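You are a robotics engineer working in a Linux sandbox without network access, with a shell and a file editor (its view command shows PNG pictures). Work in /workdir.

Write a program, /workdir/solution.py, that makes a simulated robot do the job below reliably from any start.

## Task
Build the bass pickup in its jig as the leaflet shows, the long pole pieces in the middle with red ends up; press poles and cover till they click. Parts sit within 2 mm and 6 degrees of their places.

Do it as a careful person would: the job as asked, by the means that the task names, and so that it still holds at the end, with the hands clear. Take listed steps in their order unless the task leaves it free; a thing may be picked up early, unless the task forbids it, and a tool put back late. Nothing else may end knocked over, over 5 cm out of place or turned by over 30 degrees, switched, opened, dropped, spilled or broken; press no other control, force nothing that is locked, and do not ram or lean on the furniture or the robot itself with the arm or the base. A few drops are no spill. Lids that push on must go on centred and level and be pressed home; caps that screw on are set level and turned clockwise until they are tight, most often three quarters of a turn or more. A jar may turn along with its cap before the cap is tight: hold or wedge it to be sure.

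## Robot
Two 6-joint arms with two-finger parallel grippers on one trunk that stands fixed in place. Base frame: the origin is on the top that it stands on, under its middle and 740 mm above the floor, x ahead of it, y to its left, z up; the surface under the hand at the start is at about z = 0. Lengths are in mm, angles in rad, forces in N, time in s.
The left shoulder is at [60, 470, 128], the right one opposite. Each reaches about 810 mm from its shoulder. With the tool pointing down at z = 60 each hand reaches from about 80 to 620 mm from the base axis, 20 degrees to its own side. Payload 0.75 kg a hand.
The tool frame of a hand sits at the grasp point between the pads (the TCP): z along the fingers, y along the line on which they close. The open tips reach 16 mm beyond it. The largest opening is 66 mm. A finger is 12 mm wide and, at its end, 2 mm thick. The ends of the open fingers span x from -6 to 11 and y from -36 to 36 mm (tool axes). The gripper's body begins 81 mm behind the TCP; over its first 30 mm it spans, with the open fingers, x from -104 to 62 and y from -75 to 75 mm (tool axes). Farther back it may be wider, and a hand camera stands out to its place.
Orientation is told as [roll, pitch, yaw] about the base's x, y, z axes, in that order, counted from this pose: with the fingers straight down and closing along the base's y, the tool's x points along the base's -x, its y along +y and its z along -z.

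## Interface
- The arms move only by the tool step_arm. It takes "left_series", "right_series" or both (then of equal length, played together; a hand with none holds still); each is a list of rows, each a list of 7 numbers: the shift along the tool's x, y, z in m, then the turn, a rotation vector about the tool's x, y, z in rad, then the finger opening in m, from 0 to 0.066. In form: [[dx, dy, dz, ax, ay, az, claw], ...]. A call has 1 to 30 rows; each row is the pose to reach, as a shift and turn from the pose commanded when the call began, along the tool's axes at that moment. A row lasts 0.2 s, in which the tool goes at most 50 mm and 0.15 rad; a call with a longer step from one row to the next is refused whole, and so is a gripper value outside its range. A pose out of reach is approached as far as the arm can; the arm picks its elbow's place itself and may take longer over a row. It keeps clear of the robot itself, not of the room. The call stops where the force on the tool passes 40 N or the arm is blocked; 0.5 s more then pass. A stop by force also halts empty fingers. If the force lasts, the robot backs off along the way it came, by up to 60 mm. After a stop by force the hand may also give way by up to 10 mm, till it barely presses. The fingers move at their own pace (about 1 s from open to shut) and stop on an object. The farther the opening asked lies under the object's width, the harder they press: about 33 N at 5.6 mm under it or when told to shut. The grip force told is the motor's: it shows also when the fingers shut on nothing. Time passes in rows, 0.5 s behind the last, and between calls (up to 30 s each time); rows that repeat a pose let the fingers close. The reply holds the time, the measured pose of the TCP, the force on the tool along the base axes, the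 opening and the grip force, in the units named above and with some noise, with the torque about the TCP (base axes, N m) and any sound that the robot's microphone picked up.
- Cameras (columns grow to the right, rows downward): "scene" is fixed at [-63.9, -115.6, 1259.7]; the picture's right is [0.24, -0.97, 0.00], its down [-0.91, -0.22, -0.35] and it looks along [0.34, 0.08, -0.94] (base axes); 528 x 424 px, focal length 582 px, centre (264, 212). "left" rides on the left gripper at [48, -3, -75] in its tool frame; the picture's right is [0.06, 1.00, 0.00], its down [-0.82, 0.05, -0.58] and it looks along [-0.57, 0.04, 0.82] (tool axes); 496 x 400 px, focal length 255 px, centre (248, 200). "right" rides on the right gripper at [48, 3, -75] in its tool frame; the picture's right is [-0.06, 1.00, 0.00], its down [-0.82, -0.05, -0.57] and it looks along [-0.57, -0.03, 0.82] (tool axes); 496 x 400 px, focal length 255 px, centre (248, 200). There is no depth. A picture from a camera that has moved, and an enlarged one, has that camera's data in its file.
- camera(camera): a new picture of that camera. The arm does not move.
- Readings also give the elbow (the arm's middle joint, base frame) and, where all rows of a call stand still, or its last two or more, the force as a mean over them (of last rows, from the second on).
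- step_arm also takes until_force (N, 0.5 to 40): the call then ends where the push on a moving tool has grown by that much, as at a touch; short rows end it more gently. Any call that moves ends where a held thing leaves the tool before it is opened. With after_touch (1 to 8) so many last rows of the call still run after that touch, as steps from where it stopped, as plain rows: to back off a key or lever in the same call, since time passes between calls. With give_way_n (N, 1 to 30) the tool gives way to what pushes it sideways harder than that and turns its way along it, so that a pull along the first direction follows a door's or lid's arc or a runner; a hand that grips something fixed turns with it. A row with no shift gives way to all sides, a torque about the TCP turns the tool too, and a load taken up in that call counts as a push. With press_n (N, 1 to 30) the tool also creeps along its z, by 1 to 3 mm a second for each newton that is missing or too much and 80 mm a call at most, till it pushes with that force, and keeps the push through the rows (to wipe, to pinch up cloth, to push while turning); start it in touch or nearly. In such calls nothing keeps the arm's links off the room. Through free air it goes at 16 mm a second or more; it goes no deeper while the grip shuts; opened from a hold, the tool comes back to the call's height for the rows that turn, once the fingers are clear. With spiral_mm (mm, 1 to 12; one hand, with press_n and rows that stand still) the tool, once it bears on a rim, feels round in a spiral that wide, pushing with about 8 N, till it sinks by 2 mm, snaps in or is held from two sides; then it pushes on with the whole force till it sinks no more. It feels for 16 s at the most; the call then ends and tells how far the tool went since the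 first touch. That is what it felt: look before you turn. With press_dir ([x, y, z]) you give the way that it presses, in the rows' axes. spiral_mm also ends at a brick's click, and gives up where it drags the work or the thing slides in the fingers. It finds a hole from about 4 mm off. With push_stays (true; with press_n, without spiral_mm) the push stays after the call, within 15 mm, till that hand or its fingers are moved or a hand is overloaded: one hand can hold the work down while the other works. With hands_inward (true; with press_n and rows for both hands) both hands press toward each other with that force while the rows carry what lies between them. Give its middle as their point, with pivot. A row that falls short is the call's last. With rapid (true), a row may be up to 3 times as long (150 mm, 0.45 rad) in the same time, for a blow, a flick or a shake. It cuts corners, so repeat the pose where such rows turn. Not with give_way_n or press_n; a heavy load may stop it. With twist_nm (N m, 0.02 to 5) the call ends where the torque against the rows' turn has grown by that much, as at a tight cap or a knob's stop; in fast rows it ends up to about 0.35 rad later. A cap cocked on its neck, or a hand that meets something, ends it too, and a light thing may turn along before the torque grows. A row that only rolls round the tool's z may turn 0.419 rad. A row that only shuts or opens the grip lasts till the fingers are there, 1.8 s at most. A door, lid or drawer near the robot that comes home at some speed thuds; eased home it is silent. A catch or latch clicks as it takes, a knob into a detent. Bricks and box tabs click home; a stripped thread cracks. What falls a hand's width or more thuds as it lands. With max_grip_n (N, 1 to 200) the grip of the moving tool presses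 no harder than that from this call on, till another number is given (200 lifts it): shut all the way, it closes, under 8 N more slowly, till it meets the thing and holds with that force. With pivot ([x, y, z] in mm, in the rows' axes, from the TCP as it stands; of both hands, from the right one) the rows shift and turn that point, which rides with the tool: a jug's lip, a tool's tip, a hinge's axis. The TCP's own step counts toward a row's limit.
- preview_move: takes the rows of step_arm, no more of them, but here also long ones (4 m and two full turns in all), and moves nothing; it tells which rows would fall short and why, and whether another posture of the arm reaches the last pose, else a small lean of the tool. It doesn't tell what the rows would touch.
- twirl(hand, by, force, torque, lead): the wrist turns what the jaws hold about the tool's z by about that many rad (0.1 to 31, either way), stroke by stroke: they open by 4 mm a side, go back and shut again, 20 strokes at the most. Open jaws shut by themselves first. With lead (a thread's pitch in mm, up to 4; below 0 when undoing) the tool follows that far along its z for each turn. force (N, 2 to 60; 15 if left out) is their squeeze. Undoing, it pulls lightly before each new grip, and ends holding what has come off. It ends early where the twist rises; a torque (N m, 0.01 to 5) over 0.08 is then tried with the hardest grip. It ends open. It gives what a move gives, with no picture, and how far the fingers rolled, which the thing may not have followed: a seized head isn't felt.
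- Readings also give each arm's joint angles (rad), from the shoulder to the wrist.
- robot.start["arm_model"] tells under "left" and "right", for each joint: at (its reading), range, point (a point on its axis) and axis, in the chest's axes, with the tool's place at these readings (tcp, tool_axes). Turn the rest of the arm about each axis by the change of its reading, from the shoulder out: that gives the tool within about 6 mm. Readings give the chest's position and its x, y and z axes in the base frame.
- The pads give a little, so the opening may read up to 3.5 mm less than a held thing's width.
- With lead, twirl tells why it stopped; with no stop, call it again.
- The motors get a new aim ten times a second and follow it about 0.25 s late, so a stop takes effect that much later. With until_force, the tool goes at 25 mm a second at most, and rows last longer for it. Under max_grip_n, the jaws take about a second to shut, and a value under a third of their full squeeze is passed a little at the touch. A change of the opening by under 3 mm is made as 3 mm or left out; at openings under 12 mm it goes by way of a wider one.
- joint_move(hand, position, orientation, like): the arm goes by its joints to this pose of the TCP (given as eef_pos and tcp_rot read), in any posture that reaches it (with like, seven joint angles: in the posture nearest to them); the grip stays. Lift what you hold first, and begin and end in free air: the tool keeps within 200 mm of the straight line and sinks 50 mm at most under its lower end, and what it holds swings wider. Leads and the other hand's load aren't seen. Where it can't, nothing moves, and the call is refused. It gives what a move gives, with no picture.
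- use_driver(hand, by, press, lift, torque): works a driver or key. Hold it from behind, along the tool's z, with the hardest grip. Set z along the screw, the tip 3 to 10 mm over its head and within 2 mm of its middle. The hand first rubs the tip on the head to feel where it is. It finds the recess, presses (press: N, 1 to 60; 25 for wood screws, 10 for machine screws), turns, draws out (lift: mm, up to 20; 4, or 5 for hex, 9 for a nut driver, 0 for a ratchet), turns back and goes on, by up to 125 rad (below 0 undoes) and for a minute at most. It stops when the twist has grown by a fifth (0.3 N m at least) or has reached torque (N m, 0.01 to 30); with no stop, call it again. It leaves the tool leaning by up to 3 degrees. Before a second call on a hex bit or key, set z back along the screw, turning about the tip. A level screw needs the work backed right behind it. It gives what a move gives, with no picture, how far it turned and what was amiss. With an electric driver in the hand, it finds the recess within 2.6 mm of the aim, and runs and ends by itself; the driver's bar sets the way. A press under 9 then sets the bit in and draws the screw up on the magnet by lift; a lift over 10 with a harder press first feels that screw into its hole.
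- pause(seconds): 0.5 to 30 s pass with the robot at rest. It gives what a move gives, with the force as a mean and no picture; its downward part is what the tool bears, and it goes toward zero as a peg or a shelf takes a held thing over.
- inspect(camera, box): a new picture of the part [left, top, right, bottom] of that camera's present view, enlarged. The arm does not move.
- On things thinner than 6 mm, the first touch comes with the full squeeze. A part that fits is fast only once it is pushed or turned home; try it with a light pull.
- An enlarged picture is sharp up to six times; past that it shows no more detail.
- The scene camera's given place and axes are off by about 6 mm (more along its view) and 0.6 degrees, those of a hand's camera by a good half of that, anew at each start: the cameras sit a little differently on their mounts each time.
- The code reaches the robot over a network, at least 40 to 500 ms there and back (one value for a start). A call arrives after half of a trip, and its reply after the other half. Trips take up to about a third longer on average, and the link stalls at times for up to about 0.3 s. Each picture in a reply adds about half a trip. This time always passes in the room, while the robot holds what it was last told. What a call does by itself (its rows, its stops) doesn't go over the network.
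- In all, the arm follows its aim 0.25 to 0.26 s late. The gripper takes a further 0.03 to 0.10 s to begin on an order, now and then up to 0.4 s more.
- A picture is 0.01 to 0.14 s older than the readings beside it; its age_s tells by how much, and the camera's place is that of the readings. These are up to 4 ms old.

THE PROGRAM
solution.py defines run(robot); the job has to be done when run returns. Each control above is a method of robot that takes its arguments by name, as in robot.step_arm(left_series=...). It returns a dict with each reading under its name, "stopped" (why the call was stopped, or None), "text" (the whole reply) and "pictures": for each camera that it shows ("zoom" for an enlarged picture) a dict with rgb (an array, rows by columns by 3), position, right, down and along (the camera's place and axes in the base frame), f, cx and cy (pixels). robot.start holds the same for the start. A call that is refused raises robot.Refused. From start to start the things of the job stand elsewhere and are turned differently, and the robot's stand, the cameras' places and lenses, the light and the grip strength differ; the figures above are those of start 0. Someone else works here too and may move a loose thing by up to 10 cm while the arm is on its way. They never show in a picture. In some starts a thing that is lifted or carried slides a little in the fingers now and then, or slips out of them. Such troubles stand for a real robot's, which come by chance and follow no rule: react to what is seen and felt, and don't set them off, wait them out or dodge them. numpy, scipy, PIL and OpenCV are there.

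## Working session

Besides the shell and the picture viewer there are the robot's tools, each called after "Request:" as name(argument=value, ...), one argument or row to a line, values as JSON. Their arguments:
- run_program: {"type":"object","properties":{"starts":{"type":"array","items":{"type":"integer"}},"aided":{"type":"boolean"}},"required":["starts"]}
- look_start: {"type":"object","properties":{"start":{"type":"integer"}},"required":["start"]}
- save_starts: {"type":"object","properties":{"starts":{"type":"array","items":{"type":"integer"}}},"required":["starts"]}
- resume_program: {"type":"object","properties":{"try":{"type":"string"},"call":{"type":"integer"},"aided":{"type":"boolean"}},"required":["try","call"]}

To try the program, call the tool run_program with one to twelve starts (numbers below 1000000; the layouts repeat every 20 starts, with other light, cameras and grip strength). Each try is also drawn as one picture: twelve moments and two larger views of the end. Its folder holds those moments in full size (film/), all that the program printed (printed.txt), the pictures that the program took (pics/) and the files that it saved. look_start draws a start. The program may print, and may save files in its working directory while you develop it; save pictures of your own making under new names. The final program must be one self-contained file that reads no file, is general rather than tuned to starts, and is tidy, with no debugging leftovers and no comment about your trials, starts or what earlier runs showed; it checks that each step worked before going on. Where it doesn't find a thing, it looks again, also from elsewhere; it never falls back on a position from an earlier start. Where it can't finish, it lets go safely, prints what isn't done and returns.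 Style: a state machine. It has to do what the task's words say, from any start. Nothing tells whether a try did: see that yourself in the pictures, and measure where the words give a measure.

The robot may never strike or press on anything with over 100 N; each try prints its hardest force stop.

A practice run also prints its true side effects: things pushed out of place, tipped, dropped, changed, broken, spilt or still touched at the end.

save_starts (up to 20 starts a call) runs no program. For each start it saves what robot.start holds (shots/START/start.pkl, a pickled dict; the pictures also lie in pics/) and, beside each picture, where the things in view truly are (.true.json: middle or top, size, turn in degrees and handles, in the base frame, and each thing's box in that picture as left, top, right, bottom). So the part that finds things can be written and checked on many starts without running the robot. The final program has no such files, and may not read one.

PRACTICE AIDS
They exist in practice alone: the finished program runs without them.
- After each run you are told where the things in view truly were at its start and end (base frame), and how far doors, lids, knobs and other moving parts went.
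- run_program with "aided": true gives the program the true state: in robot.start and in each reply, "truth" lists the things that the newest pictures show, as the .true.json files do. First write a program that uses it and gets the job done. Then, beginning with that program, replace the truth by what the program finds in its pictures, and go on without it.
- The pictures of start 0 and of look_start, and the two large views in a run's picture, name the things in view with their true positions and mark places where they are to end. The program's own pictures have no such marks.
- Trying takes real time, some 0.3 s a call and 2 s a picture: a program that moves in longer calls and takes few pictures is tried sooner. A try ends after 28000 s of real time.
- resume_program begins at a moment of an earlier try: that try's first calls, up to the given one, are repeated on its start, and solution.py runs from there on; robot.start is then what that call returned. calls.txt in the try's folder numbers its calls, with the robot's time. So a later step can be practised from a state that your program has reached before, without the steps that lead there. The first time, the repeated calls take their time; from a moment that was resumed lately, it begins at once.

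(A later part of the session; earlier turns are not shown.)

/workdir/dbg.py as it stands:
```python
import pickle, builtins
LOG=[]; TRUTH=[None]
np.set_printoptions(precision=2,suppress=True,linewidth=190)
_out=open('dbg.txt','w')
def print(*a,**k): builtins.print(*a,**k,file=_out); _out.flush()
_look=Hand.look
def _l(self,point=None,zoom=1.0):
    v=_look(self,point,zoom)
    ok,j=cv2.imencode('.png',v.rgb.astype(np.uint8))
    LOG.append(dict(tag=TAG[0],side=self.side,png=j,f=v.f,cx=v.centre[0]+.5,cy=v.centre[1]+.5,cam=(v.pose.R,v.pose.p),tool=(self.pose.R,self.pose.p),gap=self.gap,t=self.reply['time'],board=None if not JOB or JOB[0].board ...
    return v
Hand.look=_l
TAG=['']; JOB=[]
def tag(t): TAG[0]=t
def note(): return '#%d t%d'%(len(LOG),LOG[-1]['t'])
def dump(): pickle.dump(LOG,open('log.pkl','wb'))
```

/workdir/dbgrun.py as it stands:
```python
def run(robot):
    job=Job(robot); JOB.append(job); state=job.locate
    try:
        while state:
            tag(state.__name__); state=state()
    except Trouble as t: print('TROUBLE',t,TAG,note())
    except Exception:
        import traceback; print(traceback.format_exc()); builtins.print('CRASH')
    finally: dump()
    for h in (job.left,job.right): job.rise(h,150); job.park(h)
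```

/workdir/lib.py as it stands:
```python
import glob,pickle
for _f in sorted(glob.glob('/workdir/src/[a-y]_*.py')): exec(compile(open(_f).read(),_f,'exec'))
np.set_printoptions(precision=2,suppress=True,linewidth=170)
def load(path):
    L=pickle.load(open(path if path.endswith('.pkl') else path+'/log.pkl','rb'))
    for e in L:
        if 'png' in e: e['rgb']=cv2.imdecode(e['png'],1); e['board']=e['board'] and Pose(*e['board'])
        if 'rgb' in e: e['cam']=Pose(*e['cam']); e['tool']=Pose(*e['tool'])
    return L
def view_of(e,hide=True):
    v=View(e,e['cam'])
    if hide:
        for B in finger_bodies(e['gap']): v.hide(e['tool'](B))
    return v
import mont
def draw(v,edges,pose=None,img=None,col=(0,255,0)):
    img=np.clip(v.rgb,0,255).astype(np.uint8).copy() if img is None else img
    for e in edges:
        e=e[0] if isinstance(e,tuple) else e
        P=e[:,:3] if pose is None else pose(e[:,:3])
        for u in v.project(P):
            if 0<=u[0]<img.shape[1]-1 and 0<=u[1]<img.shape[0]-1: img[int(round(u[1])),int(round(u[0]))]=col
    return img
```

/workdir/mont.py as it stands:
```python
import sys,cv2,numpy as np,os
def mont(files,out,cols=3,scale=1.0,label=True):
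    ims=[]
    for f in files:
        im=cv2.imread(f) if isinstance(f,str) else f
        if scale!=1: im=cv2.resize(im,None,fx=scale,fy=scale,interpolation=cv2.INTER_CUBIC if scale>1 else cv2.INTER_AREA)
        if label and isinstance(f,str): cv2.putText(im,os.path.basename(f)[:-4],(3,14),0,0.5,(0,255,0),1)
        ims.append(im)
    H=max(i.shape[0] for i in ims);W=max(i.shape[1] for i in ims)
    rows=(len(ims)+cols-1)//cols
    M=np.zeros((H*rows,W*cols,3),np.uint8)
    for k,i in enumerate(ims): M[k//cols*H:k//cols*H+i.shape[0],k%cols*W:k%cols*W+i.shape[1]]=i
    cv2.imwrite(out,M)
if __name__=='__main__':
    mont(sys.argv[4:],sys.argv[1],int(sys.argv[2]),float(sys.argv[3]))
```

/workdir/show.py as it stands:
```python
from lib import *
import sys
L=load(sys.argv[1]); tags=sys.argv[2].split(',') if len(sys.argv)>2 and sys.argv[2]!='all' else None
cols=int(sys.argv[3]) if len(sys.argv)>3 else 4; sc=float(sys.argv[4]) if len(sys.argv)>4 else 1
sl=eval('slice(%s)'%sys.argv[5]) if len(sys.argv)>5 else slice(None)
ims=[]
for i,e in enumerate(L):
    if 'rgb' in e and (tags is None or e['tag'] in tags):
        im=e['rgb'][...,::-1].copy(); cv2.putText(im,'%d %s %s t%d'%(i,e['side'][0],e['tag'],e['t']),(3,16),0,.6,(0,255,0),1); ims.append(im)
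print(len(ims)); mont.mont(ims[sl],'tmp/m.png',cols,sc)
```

```bash
cd /workdir && for s in 0 8 3; do echo == $s; cut -c1-175 runs/012_start$s/dbg.txt | sed 's/array//g; s/np.float64//g' | head -$((s==0?30:48)); done
```

```text
== 0
 fix True [12.69 -4.92 -5.35] [[83, 132], [124, 124], [479, 591]]
 fix True [11.16  7.13 -5.66] [[83, 132], [123, 123], [667, 756]]
board [347.86 -52.97   0.  ] 0.26978741346719404 [ 8.42  0.85 -6.46] [([0.05, 0.08, 0.14, 0.05, 0.09, 0.06]), ([0.12, 0.05, 0.1 , 0.05, 0.07, 0.09])]
 grasp (([ 0.43, -0.36,  0.  ]), (0.006781229252275978)) [ 0.01 -0.92 -0.17] #16 t37
 hover (([1.34, 0.75, 0.  ]), (20.49892621552158)) #19 t62
 aim (12.5, -9.5) [-0.16  1.36] 3.2  hover (([ 3.4 , -3.73,  0.  ]), (29.274293671328834)) #24 t77
 hover (([ 2.31, -0.49,  0.  ]), (26.156403114183618)) #26 t81
 aim (12.5, -9.5) [-0.63  1.03] 4.5  hover (([ 3.08, -2.3 ,  0.  ]), (32.724199268533965)) #31 t98
 hover (([ 3.27, -1.31,  0.  ]), (31.17829614532785)) #33 t101
 hover (([1.18, 1.79, 0.  ]), (20.128391578676485)) #35 t105
 aim (12.5, -9.5) [0.52 1.4 ] 4.3  hover (([ 3.91, -2.03,  0.  ]), (27.008359635941133)) #40 t120
 hover (([ 4.14, -3.1 ,  0.  ]), (31.137226436582353)) #42 t124
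 hover (([ 4.01, -0.65,  0.  ]), (28.196596359378255)) #44 t127
 hover (([ 3.82, -0.98,  0.  ]), (26.091721032586875)) #46 t131
 hover (([ 2.8 , -0.81,  0.  ]), (27.599479042994034)) #48 t134
 aim (12.5, -9.5) [-0.7   0.02] 2.8 0.7/6 0.9/10 0.7/12 none [ 0.72 -2.18] #50 t138
 hover (([ 0.83, -1.21,  0.  ]), (26.793033032782915)) #53 t155
 aim (12.5, -9.5) [0.54 0.59] 3.3 1.2/10 1.3/13 1.1/14 none [ 1.91 -1.08] #55 t161
TROUBLE too many tries: ('insert', (12.5, -9.5)) ['carry_pole'] #56 t170
== 8
 fix True [-9.39 -3.55 -4.55] [[57, 70], [66, 66], [390, 443]]
 fix True [-2.67  6.76  2.95] [[76, 126], [123, 123], [380, 431]]
 fix False [0. 0. 0.] [[25, 50], [0, 37], [289, 607]]
 fix True [  8.57   9.28 -11.68] [[80, 132], [123, 123], [633, 730]]
 fix True [ 1.31 -6.15 -0.58] [[42, 42], [12, 13], [411, 443]]
board [ 296.23 -102.38    0.  ] -0.0866297769542719 [ 3.97  4.6  15.88] [([0.08, 0.11, 0.23, 0.11, 0.14, 0.04]), ([0.09, 0.07, 0.17, 0.02, 0.16, 0.08])]
 grasp (([-0.3 ,  0.16,  0.  ]), (0.11456078313790741)) [-0.54 -0.52 -0.35] #16 t42
  slid [-0.64 -0.09  0.65] 0.3063131506565661
 hover (([-0.87, -0.55,  0.  ]), (21.545502962811284)) #19 t70
 aim (12.5, -9.5) [ 1.88 -0.23] 3.6  hover (([ 2.67, -0.75,  0.  ]), (28.535526074080046)) #24 t88
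 aim (12.5, -9.5) [0.33 0.04] 4.0 3.1/5 3.4/10 3.6/12 3.6/11 3.6/12 4.7/12 CLICK [ 0.03 -1.79] #26 t94
 seated [-0.09  0.83  0.23] t 120.3
 grasp (([ 0.27, -0.32,  0.  ]), (-0.8739426929820553)) [-0.39 -0.35 -0.58] #32 t131
  slid [-1.17 -0.06  1.27] -0.4531520738194837
 hover (([1.13, 1.11, 0.  ]), (24.170233642103014)) #35 t156
 aim (-12.5, -9.5) [ 0.08 -0.07] 3.1 3.6/7 4.8/10 CLICK [-0.16 -0.5 ] #37 t162
 seated [0.06 0.85 0.61] t 180.4
 grasp (([0.06, 0.08, 0.  ]), (-0.21889873731802112)) [ 0.09  0.07 -0.35] #43 t191
 hover (([ 0.47, -0.17,  0.  ]), (22.085291292961713)) #46 t219
 aim (12.5, 9.5) [0.14 0.29] 4.4 3.6/6 3.8/10 3.8/11 4.1/12 4.1/12 4.2/14 4.1/13 5.0/13 CLICK [-0.14 -2.02] #48 t224
 seated [-0.16  0.76  0.17] t 248.5
 grasp (([ 0.45, -0.44,  0.  ]), (0.05089035390928487)) [-0.17 -0.25 -0.43] #54 t259
 hover (([ 0.73, -0.15,  0.  ]), (25.681344915699952)) #57 t288
 aim (-12.5, 9.5) [-0.3   0.74] 2.1 0.8/7 3.4/11 3.5/10 3.6/10 3.9/12 4.0/12 4.7/13 CLICK [ 0.32 -2.45] #59 t294
 seated [0.1  0.79 0.35] t 316.9
  standing tally [[1, 20], [14, 16], [19, 24], [16, 16]]
  standing tally [[17, 20], [4, 16], [23, 24], [16, 16]]
 grasp (([-0.21,  0.49,  0.  ]), (0.7229874812489854)) [-0.55 -0.79 -0.25] #66 t328
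  slid [-0.72  0.22  1.3 ] -1.1195773616157605
 hover (([ 1.37, -1.11,  0.  ]), (22.977541742482714)) #69 t354
 aim (12.5, -28.5) [-0.01  0.07] 3.9 0.5/6 2.5/5 3.4/10 3.6/11 3.7/10 4.7/13 CLICK [ 0.66 -1.44] #71 t359
 seated [-0.19  0.81  0.26] t 380.9
  standing tally [[0, 20], [15, 16], [20, 24], [16, 16]]
  standing tally [[8, 20], [0, 16], [24, 24], [16, 16]]
 grasp (([ 0.24, -0.33,  0.  ]), (0.43913040891423805)) [-0.27 -0.55 -0.13] #79 t392
 hover (([1.59, 0.5 , 0.  ]), (24.098535165584963)) #82 t421
 aim (-12.5, -28.5) [0.6  0.61] 2.5 -0.6/6 -0.6/10 -0.5/11 none [ 1.06 -2.85] #84 t426
 hover (([3.82, 0.52, 0.  ]), (25.25941806159333)) #87 t442
 hover (([ 1.35, -1.29,  0.  ]), (23.927902768147646)) #89 t446
 aim (-12.5, -28.5) [ 0.04 -0.14] 3.3 0.1/6 2.6/4 3.5/7 CLICK [ 0.07 -0.6 ] #91 t451
 seated [0.03 0.04 0.26] t 472.5
  standing tally [[1, 20], [15, 16], [19, 24], [16, 16]]
  standing tally [[8, 20], [2, 16], [24, 24], [16, 16]]
  standing tally [[1, 20], [7, 16], [22, 24], [15, 16]]
  standing tally [[3, 20], [6, 16], [22, 24], [16, 16]]
 grasp (([-0.27,  0.03,  0.  ]), (0.29807896373225873)) [-0.11 -0.31 -0.13] #101 t484
 hover (([-0.41, -0.64,  0.  ]), (24.419389969730304)) #104 t515
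 aim (12.5, 28.5) [ 0.07 -0.36] 4.0 0.7/9 0.7/11 4.4/9 CLICK [-0.5  -0.53] #106 t521
== 3
 fix True [17.21 -4.88 -3.88] [[123, 132], [123, 123], [564, 606]]
 fix True [-4.51  9.79 -4.87] [[41, 132], [82, 123], [395, 451]]
 fix False [0. 0. 0.] [[36, 62], [0, 57], [277, 593]]
 fix True [10.81  9.2  -9.57] [[80, 132], [124, 124], [522, 645]]
board [352.01 -44.21   0.  ] 1.008367229130838 [1.54 1.37 1.18] [([0.04, 0.05, 0.14, 0.11, 0.12, 0.06]), ([0.5 , 0.37, 0.1 , 0.09, 0.32, 0.48])]
 grasp (([0.03, 0.23, 0.  ]), (-0.5437283765620471)) [-0.48 -0.39 -0.35] #16 t42
 hover (([-1.61, -0.14,  0.  ]), (23.0530327144494)) #19 t75
 aim (12.5, -9.5) [ 0.24 -0.64] 3.4 4.0/6 5.0/11 CLICK [-0.03 -0.16] #21 t80
 seated [-0.03  0.37  0.1 ] t 99.3
 grasp (([-0.39, -0.43,  0.  ]), (0.06362533920139057)) [-0.14 -0.37 -0.38] #27 t109
  slid [-1.24  0.07  1.73] -0.4342796230048824
 hover (([ 1.16, -0.43,  0.  ]), (23.267007186396853)) #30 t139
 aim (-12.5, -9.5) [ 0.11 -0.05] 3.9 1.2/11 1.5/12 5.5/12 CLICK [-0.06 -0.45] #32 t144
 seated [0.16 0.32 0.34] t 165.4
 grasp (([-0.25,  0.46,  0.  ]), (-1.0692328323291882)) [ 0.18 -0.17 -0.38] #38 t175
  slid [-0.31  0.03  0.78] -0.4931505602259849
 hover (([ 1.08, -1.24,  0.  ]), (26.146571001357565)) #41 t208
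 aim (12.5, 9.5) [ 0.12 -0.48] 2.7 1.2/11 1.7/14 5.4/12 CLICK [-0.53 -0.18] #43 t214
 seated [0.02 0.41 0.42] t 234.2
 grasp (([ 0.26, -0.73,  0.  ]), (-0.6164915079504176)) [ 0.17  0.06 -0.38] #49 t244
  slid [-0.17 -0.    0.69] -0.15570346373771857
 hover (([ 0.62, -0.27,  0.  ]), (25.342065323374264)) #52 t277
 aim (-12.5, 9.5) [ 1.28 -0.78] 4.3  hover (([ 2.49, -0.43,  0.  ]), (23.188185175958395)) #57 t295
 aim (-12.5, 9.5) [-0.73  0.29] 2.5 -1.7/6 -0.5/5 2.9/4 3.9/8 5.0/10 CLICK [ 0.12 -0.24] #59 t302
 seated [0.12 0.83 0.94] t 327.8
  standing tally [[2, 20], [15, 16], [22, 24], [16, 16]]
  standing tally [[12, 20], [8, 16], [24, 24], [16, 16]]
 grasp (([0.2 , 0.16, 0.  ]), (-0.4368222364963863)) [-0.29 -0.53 -0.27] #66 t338
  slid [-0.12 -0.03  1.08] 0.6940670492551274
 hover (([-0.19,  0.03,  0.  ]), (15.380297542807241)) #69 t368
 aim (12.5, -28.5) [-0.2  -0.76] 3.2 1.6/8 3.8/8 4.3/10 4.5/12 4.5/13 5.7/13 CLICK [ 0.01 -1.62] #71 t368
 seated [-0.17  0.8   0.34] t 395.6
  standing tally [[0, 20], [16, 16], [22, 24], [16, 16]]
 grasp (([ 0.02, -0.17,  0.  ]), (0.3441410974485315)) [-0.23 -0.29 -0.13] #78 t406
 hover (([ 0.06, -0.1 ,  0.  ]), (21.80661835794202)) #81 t440
 aim (-12.5, -28.5) [ 0.02 -0.66] 4.0 -0.3/14 -0.2/13 -0.2/15 none [ 0.71 -3.53] #83 t446
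  slid [ 0.65 -0.06 -1.09] 2.624714233196829
 hover (([ 2.38, -1.14,  0.  ]), (20.261749186043474)) #86 t462
 aim (-12.5, -28.5) [0.48 0.92] 2.3 -1.0/3 -0.6/5 -0.4/7 none [ 2.18 -1.3 ] #88 t466
  slid [ 0.7   0.01 -0.65] 2.627333161832026
 hover (([ 2.14, -3.54,  0.  ]), (28.188302589132547)) #91 t488
 hover (([ 2.37, -1.57,  0.  ]), (28.80239537497809)) #93 t492
 aim (-12.5, -28.5) [ 0.7  -0.38] 3.8 -0.3/10 -0.2/12 0.2/14 none [ 0.4  -3.73] #95 t501
  held tally [[20, 20], [16, 16], [14, 17], [10, 14], [11, 24]]
  slid [ 0.56  0.02 -1.11] 2.515416453911888
 hover (([ 2.18, -2.74,  0.  ]), (23.43987444712517)) #98 t519
 hover (([ 2.08, -1.28,  0.  ]), (23.99009712516333)) #100 t524
 aim (-12.5, -28.5) [0.26 0.29] 2.5 -0.5/6 -0.3/6 -0.1/10 none [ 0.63 -1.92] #102 t530
```

```bash
cd /workdir && ls -la . src runs && wc -l src/*.py dbg.py dbgrun.py lib.py show.py
```

```text
.:
total 200
drwxr-xr-x  8 agent agent  4096 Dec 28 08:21 .
drwxr-xr-x 22 root  root   4096 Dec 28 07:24 ..
-rw-r--r--  1 agent agent  1028 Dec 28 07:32 an1.py
-rw-r--r--  1 agent agent  3306 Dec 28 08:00 an10.py
-rw-r--r--  1 agent agent   416 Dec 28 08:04 an11.py
-rw-r--r--  1 agent agent   930 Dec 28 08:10 an12.py
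-rw-r--r--  1 agent agent   792 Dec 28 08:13 an13.py
-rw-r--r--  1 agent agent   910 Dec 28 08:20 an14.py
-rw-r--r--  1 agent agent   411 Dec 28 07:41 an2.py
-rw-r--r--  1 agent agent  3056 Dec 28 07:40 an3.py
-rw-r--r--  1 agent agent  1979 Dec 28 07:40 an4.py
-rw-r--r--  1 agent agent  2959 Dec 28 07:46 an5.py
-rw-r--r--  1 agent agent  1714 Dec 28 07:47 an6.py
-rw-r--r--  1 agent agent  1383 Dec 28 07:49 an7.py
-rw-r--r--  1 agent agent  1209 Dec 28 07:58 an8.py
-rw-r--r--  1 agent agent   350 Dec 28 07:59 an9.py
-rw-r--r--  1 agent agent  2223 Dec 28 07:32 base.py
-rwxr-xr-x  1 agent agent   320 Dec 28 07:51 build.sh
-rw-r--r--  1 agent agent   764 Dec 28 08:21 dbg.py
-rw-r--r--  1 agent agent   389 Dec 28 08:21 dbgrun.py
-rw-r--r--  1 agent agent  4205 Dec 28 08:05 e1.py
-rw-r--r--  1 agent agent   921 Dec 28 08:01 e2.py
-rw-r--r--  1 agent agent   385 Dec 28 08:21 ed.py
-rw-r--r--  1 agent agent  1933 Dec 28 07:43 exp.py
-rw-r--r--  1 agent agent  1048 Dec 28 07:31 kin.py
-rw-r--r--  1 agent agent  1033 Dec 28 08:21 lib.py
-rw-r--r--  1 agent agent   772 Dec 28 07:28 mont.py
drwxr-xr-x  2 agent agent  4096 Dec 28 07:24 pics
-rw-r--r--  1 agent agent  1202 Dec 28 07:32 plot.py
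drwxr-xr-x 18 agent agent  4096 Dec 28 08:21 runs
drwxr-xr-x 22 agent agent  4096 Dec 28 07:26 shots
-rw-r--r--  1 agent agent   584 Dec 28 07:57 show.py
-rw-r--r--  1 agent agent 47540 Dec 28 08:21 solution.py
drwxr-xr-x  2 agent agent  4096 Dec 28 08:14 src
drwxr-xr-x  3 agent agent  4096 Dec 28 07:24 start0
drwxr-xr-x  2 agent agent  4096 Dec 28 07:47 tmp
-rw-r--r--  1 agent agent  3069 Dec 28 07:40 vis0.py

runs:
total 72
drwxr-xr-x 18 agent agent 4096 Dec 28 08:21 .
drwxr-xr-x  8 agent agent 4096 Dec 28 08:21 ..
drwxr-xr-x  3 agent agent 4096 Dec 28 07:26 002_start1
drwxr-xr-x  4 agent agent 4096 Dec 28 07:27 003_start0
drwxr-xr-x  4 agent agent 4096 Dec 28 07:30 004_start0
drwxr-xr-x  4 agent agent 4096 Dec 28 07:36 005_start0
drwxr-xr-x  4 agent agent 4096 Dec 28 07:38 006_start0
drwxr-xr-x  4 agent agent 4096 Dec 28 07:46 007_start0
drwxr-xr-x  4 agent agent 4096 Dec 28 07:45 007_start1
drwxr-xr-x  4 agent agent 4096 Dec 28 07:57 008_start0
drwxr-xr-x  4 agent agent 4096 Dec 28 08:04 009_start0
drwxr-xr-x  4 agent agent 4096 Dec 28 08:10 010_start0
drwxr-xr-x  4 agent agent 4096 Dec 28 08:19 011_start0
drwxr-xr-x  4 agent agent 4096 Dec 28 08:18 011_start3
drwxr-xr-x  4 agent agent 4096 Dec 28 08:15 011_start8
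drwxr-xr-x  4 agent agent 4096 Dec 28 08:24 012_start0
drwxr-xr-x  4 agent agent 4096 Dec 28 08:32 012_start3
drwxr-xr-x  4 agent agent 4096 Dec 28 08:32 012_start8

src:
total 60
drwxr-xr-x 2 agent agent  4096 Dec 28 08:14 .
drwxr-xr-x 8 agent agent  4096 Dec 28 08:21 ..
-rw-r--r-- 1 agent agent  2944 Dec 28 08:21 a_math.py
-rw-r--r-- 1 agent agent 11769 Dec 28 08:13 b_vision.py
-rw-r--r-- 1 agent agent  9180 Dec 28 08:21 c_parts.py
-rw-r--r-- 1 agent agent 11719 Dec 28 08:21 d_hand.py
-rw-r--r-- 1 agent agent 10763 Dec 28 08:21 e_job.py
  102 src/a_math.py
  240 src/b_vision.py
  175 src/c_parts.py
  253 src/d_hand.py
  233 src/e_job.py
   16 dbg.py
   10 dbgrun.py
   23 lib.py
   10 show.py
 1062 total
```

```bash
cd /workdir && cat src/a_math.py src/b_vision.py
```

```text
"""Builds the bass pickup in its jig: long poles, short poles, coils, cover.

The arms' readings are off by millimetres and degrees, so every step is aimed
with the hand cameras: known edges (baseplate, mat grid, parts, fingertips) are
fitted to enlarged pictures.  Lengths are in mm, in the robot's base frame.
"""
import re

import cv2
import numpy as np
from scipy.optimize import least_squares
from scipy.spatial.transform import Rotation

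UP = np.array([0.0, 0.0, 1.0])
DOWN_POSE = np.diag([-1.0, 1.0, -1.0])

# The kit.  Heights are over the table; the plate's frame has y along its length.
MAT_Z, JIG_Z, FLOOR_Z, PLATE_Z = 12.0, 26.0, 28.0, 32.5
GRID, GRID_PHASE = 20.0, (14.0, 14.0)
HOLE_R, POLE_R, FLAT_R, CHAMFER, CAP = 4.97, 4.72, 3.7, 1.34, 3.78
ROWS, PITCHES = (-12.5, 12.5), (-28.5, -9.5, 9.5, 28.5)
HOLES = [(x, y) for x in ROWS for y in PITCHES]
POLE_LENGTH = {"long": 26.0, "short": 22.0}

# Colour directions in which an edge is sought.
LIGHT = np.array([0.33, 0.34, 0.33])
YELLOW = np.array([0.5, 0.5, -1.0])
RED = np.array([1.0, -0.7, -0.3])

# Outline of a fingertip in the tool's axes, y counted from its inner face.
FINGER = np.array([[10.0, 7.69, 3.0], [7.35, 1.59, 16.67], [7.55, -0.03, 16.05],
                   [-2.35, -0.1, 15.95], [-9.69, 1.94, -4.0]])
TIP = np.array([2.6, 0.0, 16.0])
FREE_VIEW = np.array([-0.22, 0.0, 0.975])
OPEN = 66.0
POLE_GRIP = 13.5
SAG = 3.0
SHOULDER_PLAY = 0.03
SHOW = False


def turn(vector):
    return Rotation.from_rotvec(np.array(vector, float)).as_matrix()


def turn_of(matrix):
    return Rotation.from_matrix(matrix).as_rotvec()


def orthonormal(matrix):
    u, _, v = np.linalg.svd(np.array(matrix, float))
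    return u @ v


def unit(vector):
    vector = np.asarray(vector, float)
    return vector / np.maximum(np.linalg.norm(vector, axis=-1, keepdims=True), 1e-12)


def wrap(angle, period=2 * np.pi):
    return (angle + period / 2) % period - period / 2


def heading(vector):
    return float(np.arctan2(vector[1], vector[0]))


def tool_axes(yaw, lean=0.0):
    """Fingers down, the camera looking toward yaw, the tips leaning that way too."""
    return turn(yaw * UP) @ turn([0, -lean, 0]) @ DOWN_POSE


class Pose:
    """A rigid placement: axes R and origin p."""

    def __init__(self, R=None, p=(0, 0, 0)):
        self.R = np.eye(3) if R is None else np.array(R, float)
        self.p = np.array(p, float)

    def __call__(self, points):
        return np.asarray(points, float) @ self.R.T + self.p

    def __matmul__(self, other):
        return Pose(self.R @ other.R, self(other.p))

    def inverse(self):
        return Pose(self.R.T, -self.R.T @ self.p)

    def shifted(self, shift):
        return Pose(self.R, self.p + shift)

    @property
    def yaw(self):
        return heading(self.R[:, 0])

    @property
    def tilt(self):
        return float(np.arccos(np.clip(self.R[2, 2], -1, 1)))


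def level(yaw, p):
    return Pose(turn(yaw * UP), p)
class View:
    """A picture with the best known pose of its camera."""

    def __init__(self, picture, pose=None):
        self.rgb = np.asarray(picture["rgb"])[..., :3].astype(np.float32)
        self.soft = cv2.GaussianBlur(self.rgb, (0, 0), 1.0)
        self.f = float(picture["f"])
        self.centre = np.array([picture["cx"], picture["cy"]], float) - 0.5
        self.size = np.array(self.rgb.shape[1::-1])
        self.pose = pose or given_pose(picture)
        self.hidden = np.zeros(self.rgb.shape[:2], np.uint8)

    def project(self, points):
        x = (np.asarray(points, float) - self.pose.p) @ self.pose.R
        return self.f * x[..., :2] / np.maximum(x[..., 2:], 1.0) + self.centre

    def rays(self, pixels):
        pixels = np.asarray(pixels, float)
        x = np.concatenate([(pixels - self.centre) / self.f, np.ones_like(pixels[..., :1])], -1)
        return unit(x @ self.pose.R.T)

    def on_plane(self, pixels, z):
        rays = self.rays(pixels)
        return self.pose.p + rays * (z - self.pose.p[2]) / np.minimum(rays[..., 2:], -1e-3)

    def scale(self, point):
        """Pixels to the mm at that point."""
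        return self.f / max(float((point - self.pose.p) @ self.pose.R[:, 2]), 1.0)

    def sample(self, image, pixels, how=cv2.INTER_LINEAR):
        flat = np.clip(np.asarray(pixels, np.float32).reshape(-1, 2), -1e4, 1e4)
        count, width = len(flat), 512
        flat = np.vstack([flat, np.zeros((-count % width or width, 2), np.float32)])
        out = cv2.remap(image, flat.reshape(-1, width, 2), None, how,
                        borderMode=cv2.BORDER_REPLICATE)
        out = out.reshape(len(flat), -1)[:count]
        return out.reshape(np.shape(pixels)[:-1] + image.shape[2:])

    def sees(self, pixels, margin=3):
        inside = np.all((pixels > margin) & (pixels < self.size - 1 - margin), -1)
        return inside & (self.sample(self.hidden, pixels, cv2.INTER_NEAREST) == 0)

    def hide(self, points, grow=3):
        """Marks the outline of a convex thing as hiding what lies behind it."""
        hull = cv2.convexHull(np.clip(self.project(points), -5e3, 5e3).astype(np.int32))
        cv2.fillConvexPoly(self.hidden, hull, 1)
        if grow:
            cv2.polylines(self.hidden, [hull], True, 1, 2 * int(grow))

    def from_above(self, centre, half, res):
        """The level plane through centre as a map; also where it is seen, and its places."""
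        x = centre[0] + np.arange(-half[0], half[0], 1 / res)
        y = centre[1] + np.arange(-half[1], half[1], 1 / res)
        places = np.stack(np.broadcast_arrays(x[None], y[:, None], centre[2]), -1)
        pixels = self.project(places)
        blur = 0.4 * self.scale(np.asarray(centre, float)) / res
        image = cv2.GaussianBlur(self.rgb, (0, 0), float(np.clip(blur, 0.5, 4)))
        return self.sample(image, pixels), self.sees(pixels, 1), places


def given_pose(picture):
    axes = np.array([picture["right"], picture["down"], picture["along"]], float).T
    return Pose(orthonormal(axes), picture["position"])


def tint(rgb, direction):
    """How far the colour lies that way, whatever the brightness."""
    return np.log(rgb + 10.0) @ direction


def blueness(rgb):
    return np.log(rgb[..., 2] + 10.0) - np.log(rgb[..., 0] + 10.0)


# An edge is an array of samples: place, direction along it, direction across it.

def line(a, b, across, step=2.0):
    a, b = np.array(a, float), np.array(b, float)
    n = max(2, int(np.linalg.norm(b - a) / step))
    places = a + (b - a) * ((np.arange(n) + 0.5) / n)[:, None]
    return np.hstack([places, np.tile(unit(b - a), (n, 1)), np.tile(across, (n, 1))])


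def circle(centre, radius, n=24, middle=0.0, span=2 * np.pi):
    a = middle + span * ((np.arange(n) + 0.5) / n - 0.5)
    out = np.stack([np.cos(a), np.sin(a), 0 * a], 1)
    return np.hstack([np.array(centre, float) + radius * out, np.cross(UP, out), out])


def rectangle(a, b, z, corner=1.5, step=2.0):
    sides = [line([s * a, corner - b, z], [s * a, b - corner, z], [s, 0, 0], step) for s in (1, -1)]
    ends = [line([corner - a, s * b, z], [a - corner, s * b, z], [0, s, 0], step) for s in (1, -1)]
    return np.vstack(sides + ends)


def facing(edge, eye):
    """Cosine between each sample's outward direction and the level way to the eye."""
    return np.sum(unit((eye - edge[:, :3]) * [1, 1, 0]) * edge[:, 6:], 1)


def placed(edge, pose):
    return np.hstack([pose(edge[:, :3]), edge[:, 3:6] @ pose.R.T, edge[:, 6:] @ pose.R.T])


def profiles(view, edge, reach):
    """Colours across each sample of an edge, reach pixels to either side."""
    pixels = view.project(edge[:, :3])
    along = unit(view.project(edge[:, :3] + 0.1 * edge[:, 3:6]) - pixels)
    across = np.stack([-along[:, 1], along[:, 0]], 1)
    outward = view.project(edge[:, :3] + 0.1 * edge[:, 6:]) - pixels
    across *= np.where(np.sum(across * outward, 1) < 0, -1, 1)[:, None]
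    row = pixels[:, None] + np.arange(-reach, reach + 1.0)[None, :, None] * across[:, None]
    colours = sum(view.sample(view.soft, row + k * along[:, None]) for k in (-2, 0, 2)) / 3
    return pixels, across, colours


def find_edge(view, edge, colour, reach):
    """Seeks each sample's edge nearby; gives its pixel, normal and strength (0: none).

    colour is the way the colour changes outward, "any" or "grid" (a light line on blue).
    """
    pixels, across, colours = profiles(view, edge, reach + 4)
    light = colours @ LIGHT
    if isinstance(colour, str) and colour == "grid":
        score = light[:, 3:-3] - np.maximum(light[:, :-6], light[:, 6:])
        score = score * (blueness(colours).min(1) > 0.1)[:, None]
    else:
        change = (colours[:, 4:-2] - colours[:, 2:-4]) / 2
        score = np.linalg.norm(change, axis=2) / 1.7 if isinstance(colour, str) else change @ colour
    steps = np.arange(-reach - 1, reach + 2.0)
    relative = score / (light[:, 3:-3] + 25)
    peak = (score[:, 1:-1] >= score[:, :-2]) & (score[:, 1:-1] >= score[:, 2:])
    near = 1 - 0.5 * (steps[1:-1] / (reach + 1)) ** 2
    k = np.argmax(relative[:, 1:-1] * peak * near, 1) + 1
    i = np.arange(len(k))
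    a, b, c = score[i, k - 1], score[i, k], score[i, k + 1]
    offset = steps[k] + np.clip(0.5 * (a - c) / np.minimum(a - 2 * b + c, -1e-6), -0.5, 0.5)
    found = pixels + offset[:, None] * across
    good = peak[i, k - 1] & (relative[i, k] > 0.012) & (b > 0.9) & view.sees(found)
    return found, across, np.where(good, relative[i, k], 0.0)


def fit(views, model, pose, loose, reach, pivot=None):
    """Moves a model's pose till its edges lie on those of the views.

    model(eye) lists (edge, colour) in its own frame as seen from eye.  loose is the
    doubt in the pose: three turns and three shifts, in the model's axes, about pivot.
    reach is how far edges are sought at first, in mm.  Gives the pose and, for each
    edge, how many of its samples were met and how many were in sight.
    """
    pivot = np.zeros(3) if pivot is None else np.asarray(pivot, float)
    prior = np.diag(1 / np.asarray(loose, float) ** 2)
    start, x = pose, np.zeros(6)
    models = [model(pose.inverse()(view.pose.p)) for view in views]
    scales = [view.scale(pose(pivot)) for view in views]
    rounds = 2 + max(0, int(np.ceil(np.log(max(reach * max(scales), 2) / 2) / np.log(1.6))))
    for k in range(rounds):
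        marks = []
        for view, edges, scale in zip(views, models, scales):
            pixels = int(max(2, round(reach * scale / 1.6 ** k)))
            for number, (edge, colour) in enumerate(edges):
                edge = edge[view.sees(view.project(pose(edge[:, :3])))]
                if len(edge):
                    found = find_edge(view, placed(edge, pose), colour, pixels)
                    marks.append((view, number, edge[:, :3], *found, pixels))
        for _ in range(4):
            H, g = prior.copy(), -prior @ x
            for view, _, points, found, across, strength, pixels in marks:
                miss = np.sum((found - view.project(pose(points))) * across, 1)
                cam = (pose(points) - view.pose.p) @ view.pose.R
                depth = np.maximum(cam[:, 2:], 1.0)
                slope = np.hstack([across, -np.sum(across * cam[:, :2], 1)[:, None] / depth])
                slope = view.f / depth * slope @ view.pose.R.T @ start.R
                J = np.hstack([np.cross((points - pivot) @ turn(x[:3]).T, slope), slope])
                spread = max(0.5, pixels / 4)
                w = np.minimum(strength / 0.04, 1) / (1 + (miss / spread) ** 2) / (2 * spread) ** 2
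                H += J.T @ (J * w[:, None])
                g += J.T @ (w * miss)
            x += np.linalg.solve(H, g)
            pose = start @ Pose(turn(x[:3]), pivot + x[3:] - turn(x[:3]) @ pivot)
    tally = np.zeros((len(models[0]), 2), int)
    for view, number, points, found, across, strength, _ in marks:
        miss = np.sum((found - view.project(pose(points))) * across, 1)
        tally[number] += [np.sum((strength > 0) & (np.abs(miss) < 1.2)), len(points)]
    return pose, tally


def likeliest(view, edges, poses):
    """The one of many poses that lays the edges on the clearest changes of colour; its score."""
    R, p = np.array([pose.R for pose in poses]), np.array([pose.p for pose in poses])
    score = np.zeros(len(poses))
    for edge, colour in edges:
        points = np.einsum("nij,mj->nmi", R, edge[::2, :3]) + p[:, None]
        pixels = view.project(points)
        along = unit(view.project(points + 0.1 * np.einsum("nij,mj->nmi", R, edge[::2, 3:6])) - pixels)
        across = 2.0 * along[..., ::-1] * [-1, 1]
        a, b = view.sample(view.soft, pixels + across), view.sample(view.soft, pixels - across)
        change = np.linalg.norm(a - b, axis=-1) / ((a + b) @ LIGHT / 2 + 25)
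        score += np.where(view.sees(pixels), np.minimum(change, 0.25), 0.08).sum(1)
    return poses[int(np.argmax(score))], score.max() / sum(len(edge[::2]) for edge, _ in edges)


def share(tally):
    met, sought = np.reshape(tally, (-1, 2)).sum(0)
    return met / max(sought, 1)


def match(image, seen, paint, half, res, count=1, step=6):
    """Best matches of a painted pattern in a map: (score, row, column, yaw) each."""
    image = np.where(seen, image, np.median(image[seen])).astype(np.float32)
    n = int(np.hypot(*half) * res) + 1
    image = cv2.copyMakeBorder(image, n, n, n, n, cv2.BORDER_REPLICATE)
    y, x = np.mgrid[-n:n + 1, -n:n + 1] / res
    best, yaws = np.full(seen.shape, -1.0), np.zeros(seen.shape)
    for yaw in np.radians(np.arange(0, 180, step)):
        u, v = x * np.cos(yaw) + y * np.sin(yaw), y * np.cos(yaw) - x * np.sin(yaw)
        inside = ((np.abs(u) < half[0]) & (np.abs(v) < half[1])).astype(np.float32)
        pattern = cv2.GaussianBlur(paint(u, v).astype(np.float32), (0, 0), 1.2 * res)
        pattern = (pattern - pattern[inside > 0].mean()) * inside
        total, squares, product = (cv2.matchTemplate(a, b, cv2.TM_CCORR) for a, b in (
            (image, inside), (image * image, inside), (image, pattern)))
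        spread = np.maximum(squares - total ** 2 / inside.sum(), 0) + 0.03 ** 2 * inside.sum()
        score = product / np.sqrt(spread * np.sum(pattern ** 2))
        yaws[score > best] = yaw
        best = np.maximum(best, score)
    best[~seen] = -1
    found = []
    for _ in range(count):
        row, column = np.unravel_index(np.argmax(best), best.shape)
        found.append((float(best[row, column]), row, column, yaws[row, column]))
        cv2.circle(best, (int(column), int(row)), int(min(half) * res * 1.2), -1, -1)
    return found


def spots(u, v, places, radius):
    return np.any([np.hypot(u - x, v - y) < radius for x, y in places], 0)


def box(u, v, a, b):
    return (np.abs(u) < a) & (np.abs(v) < b)
```

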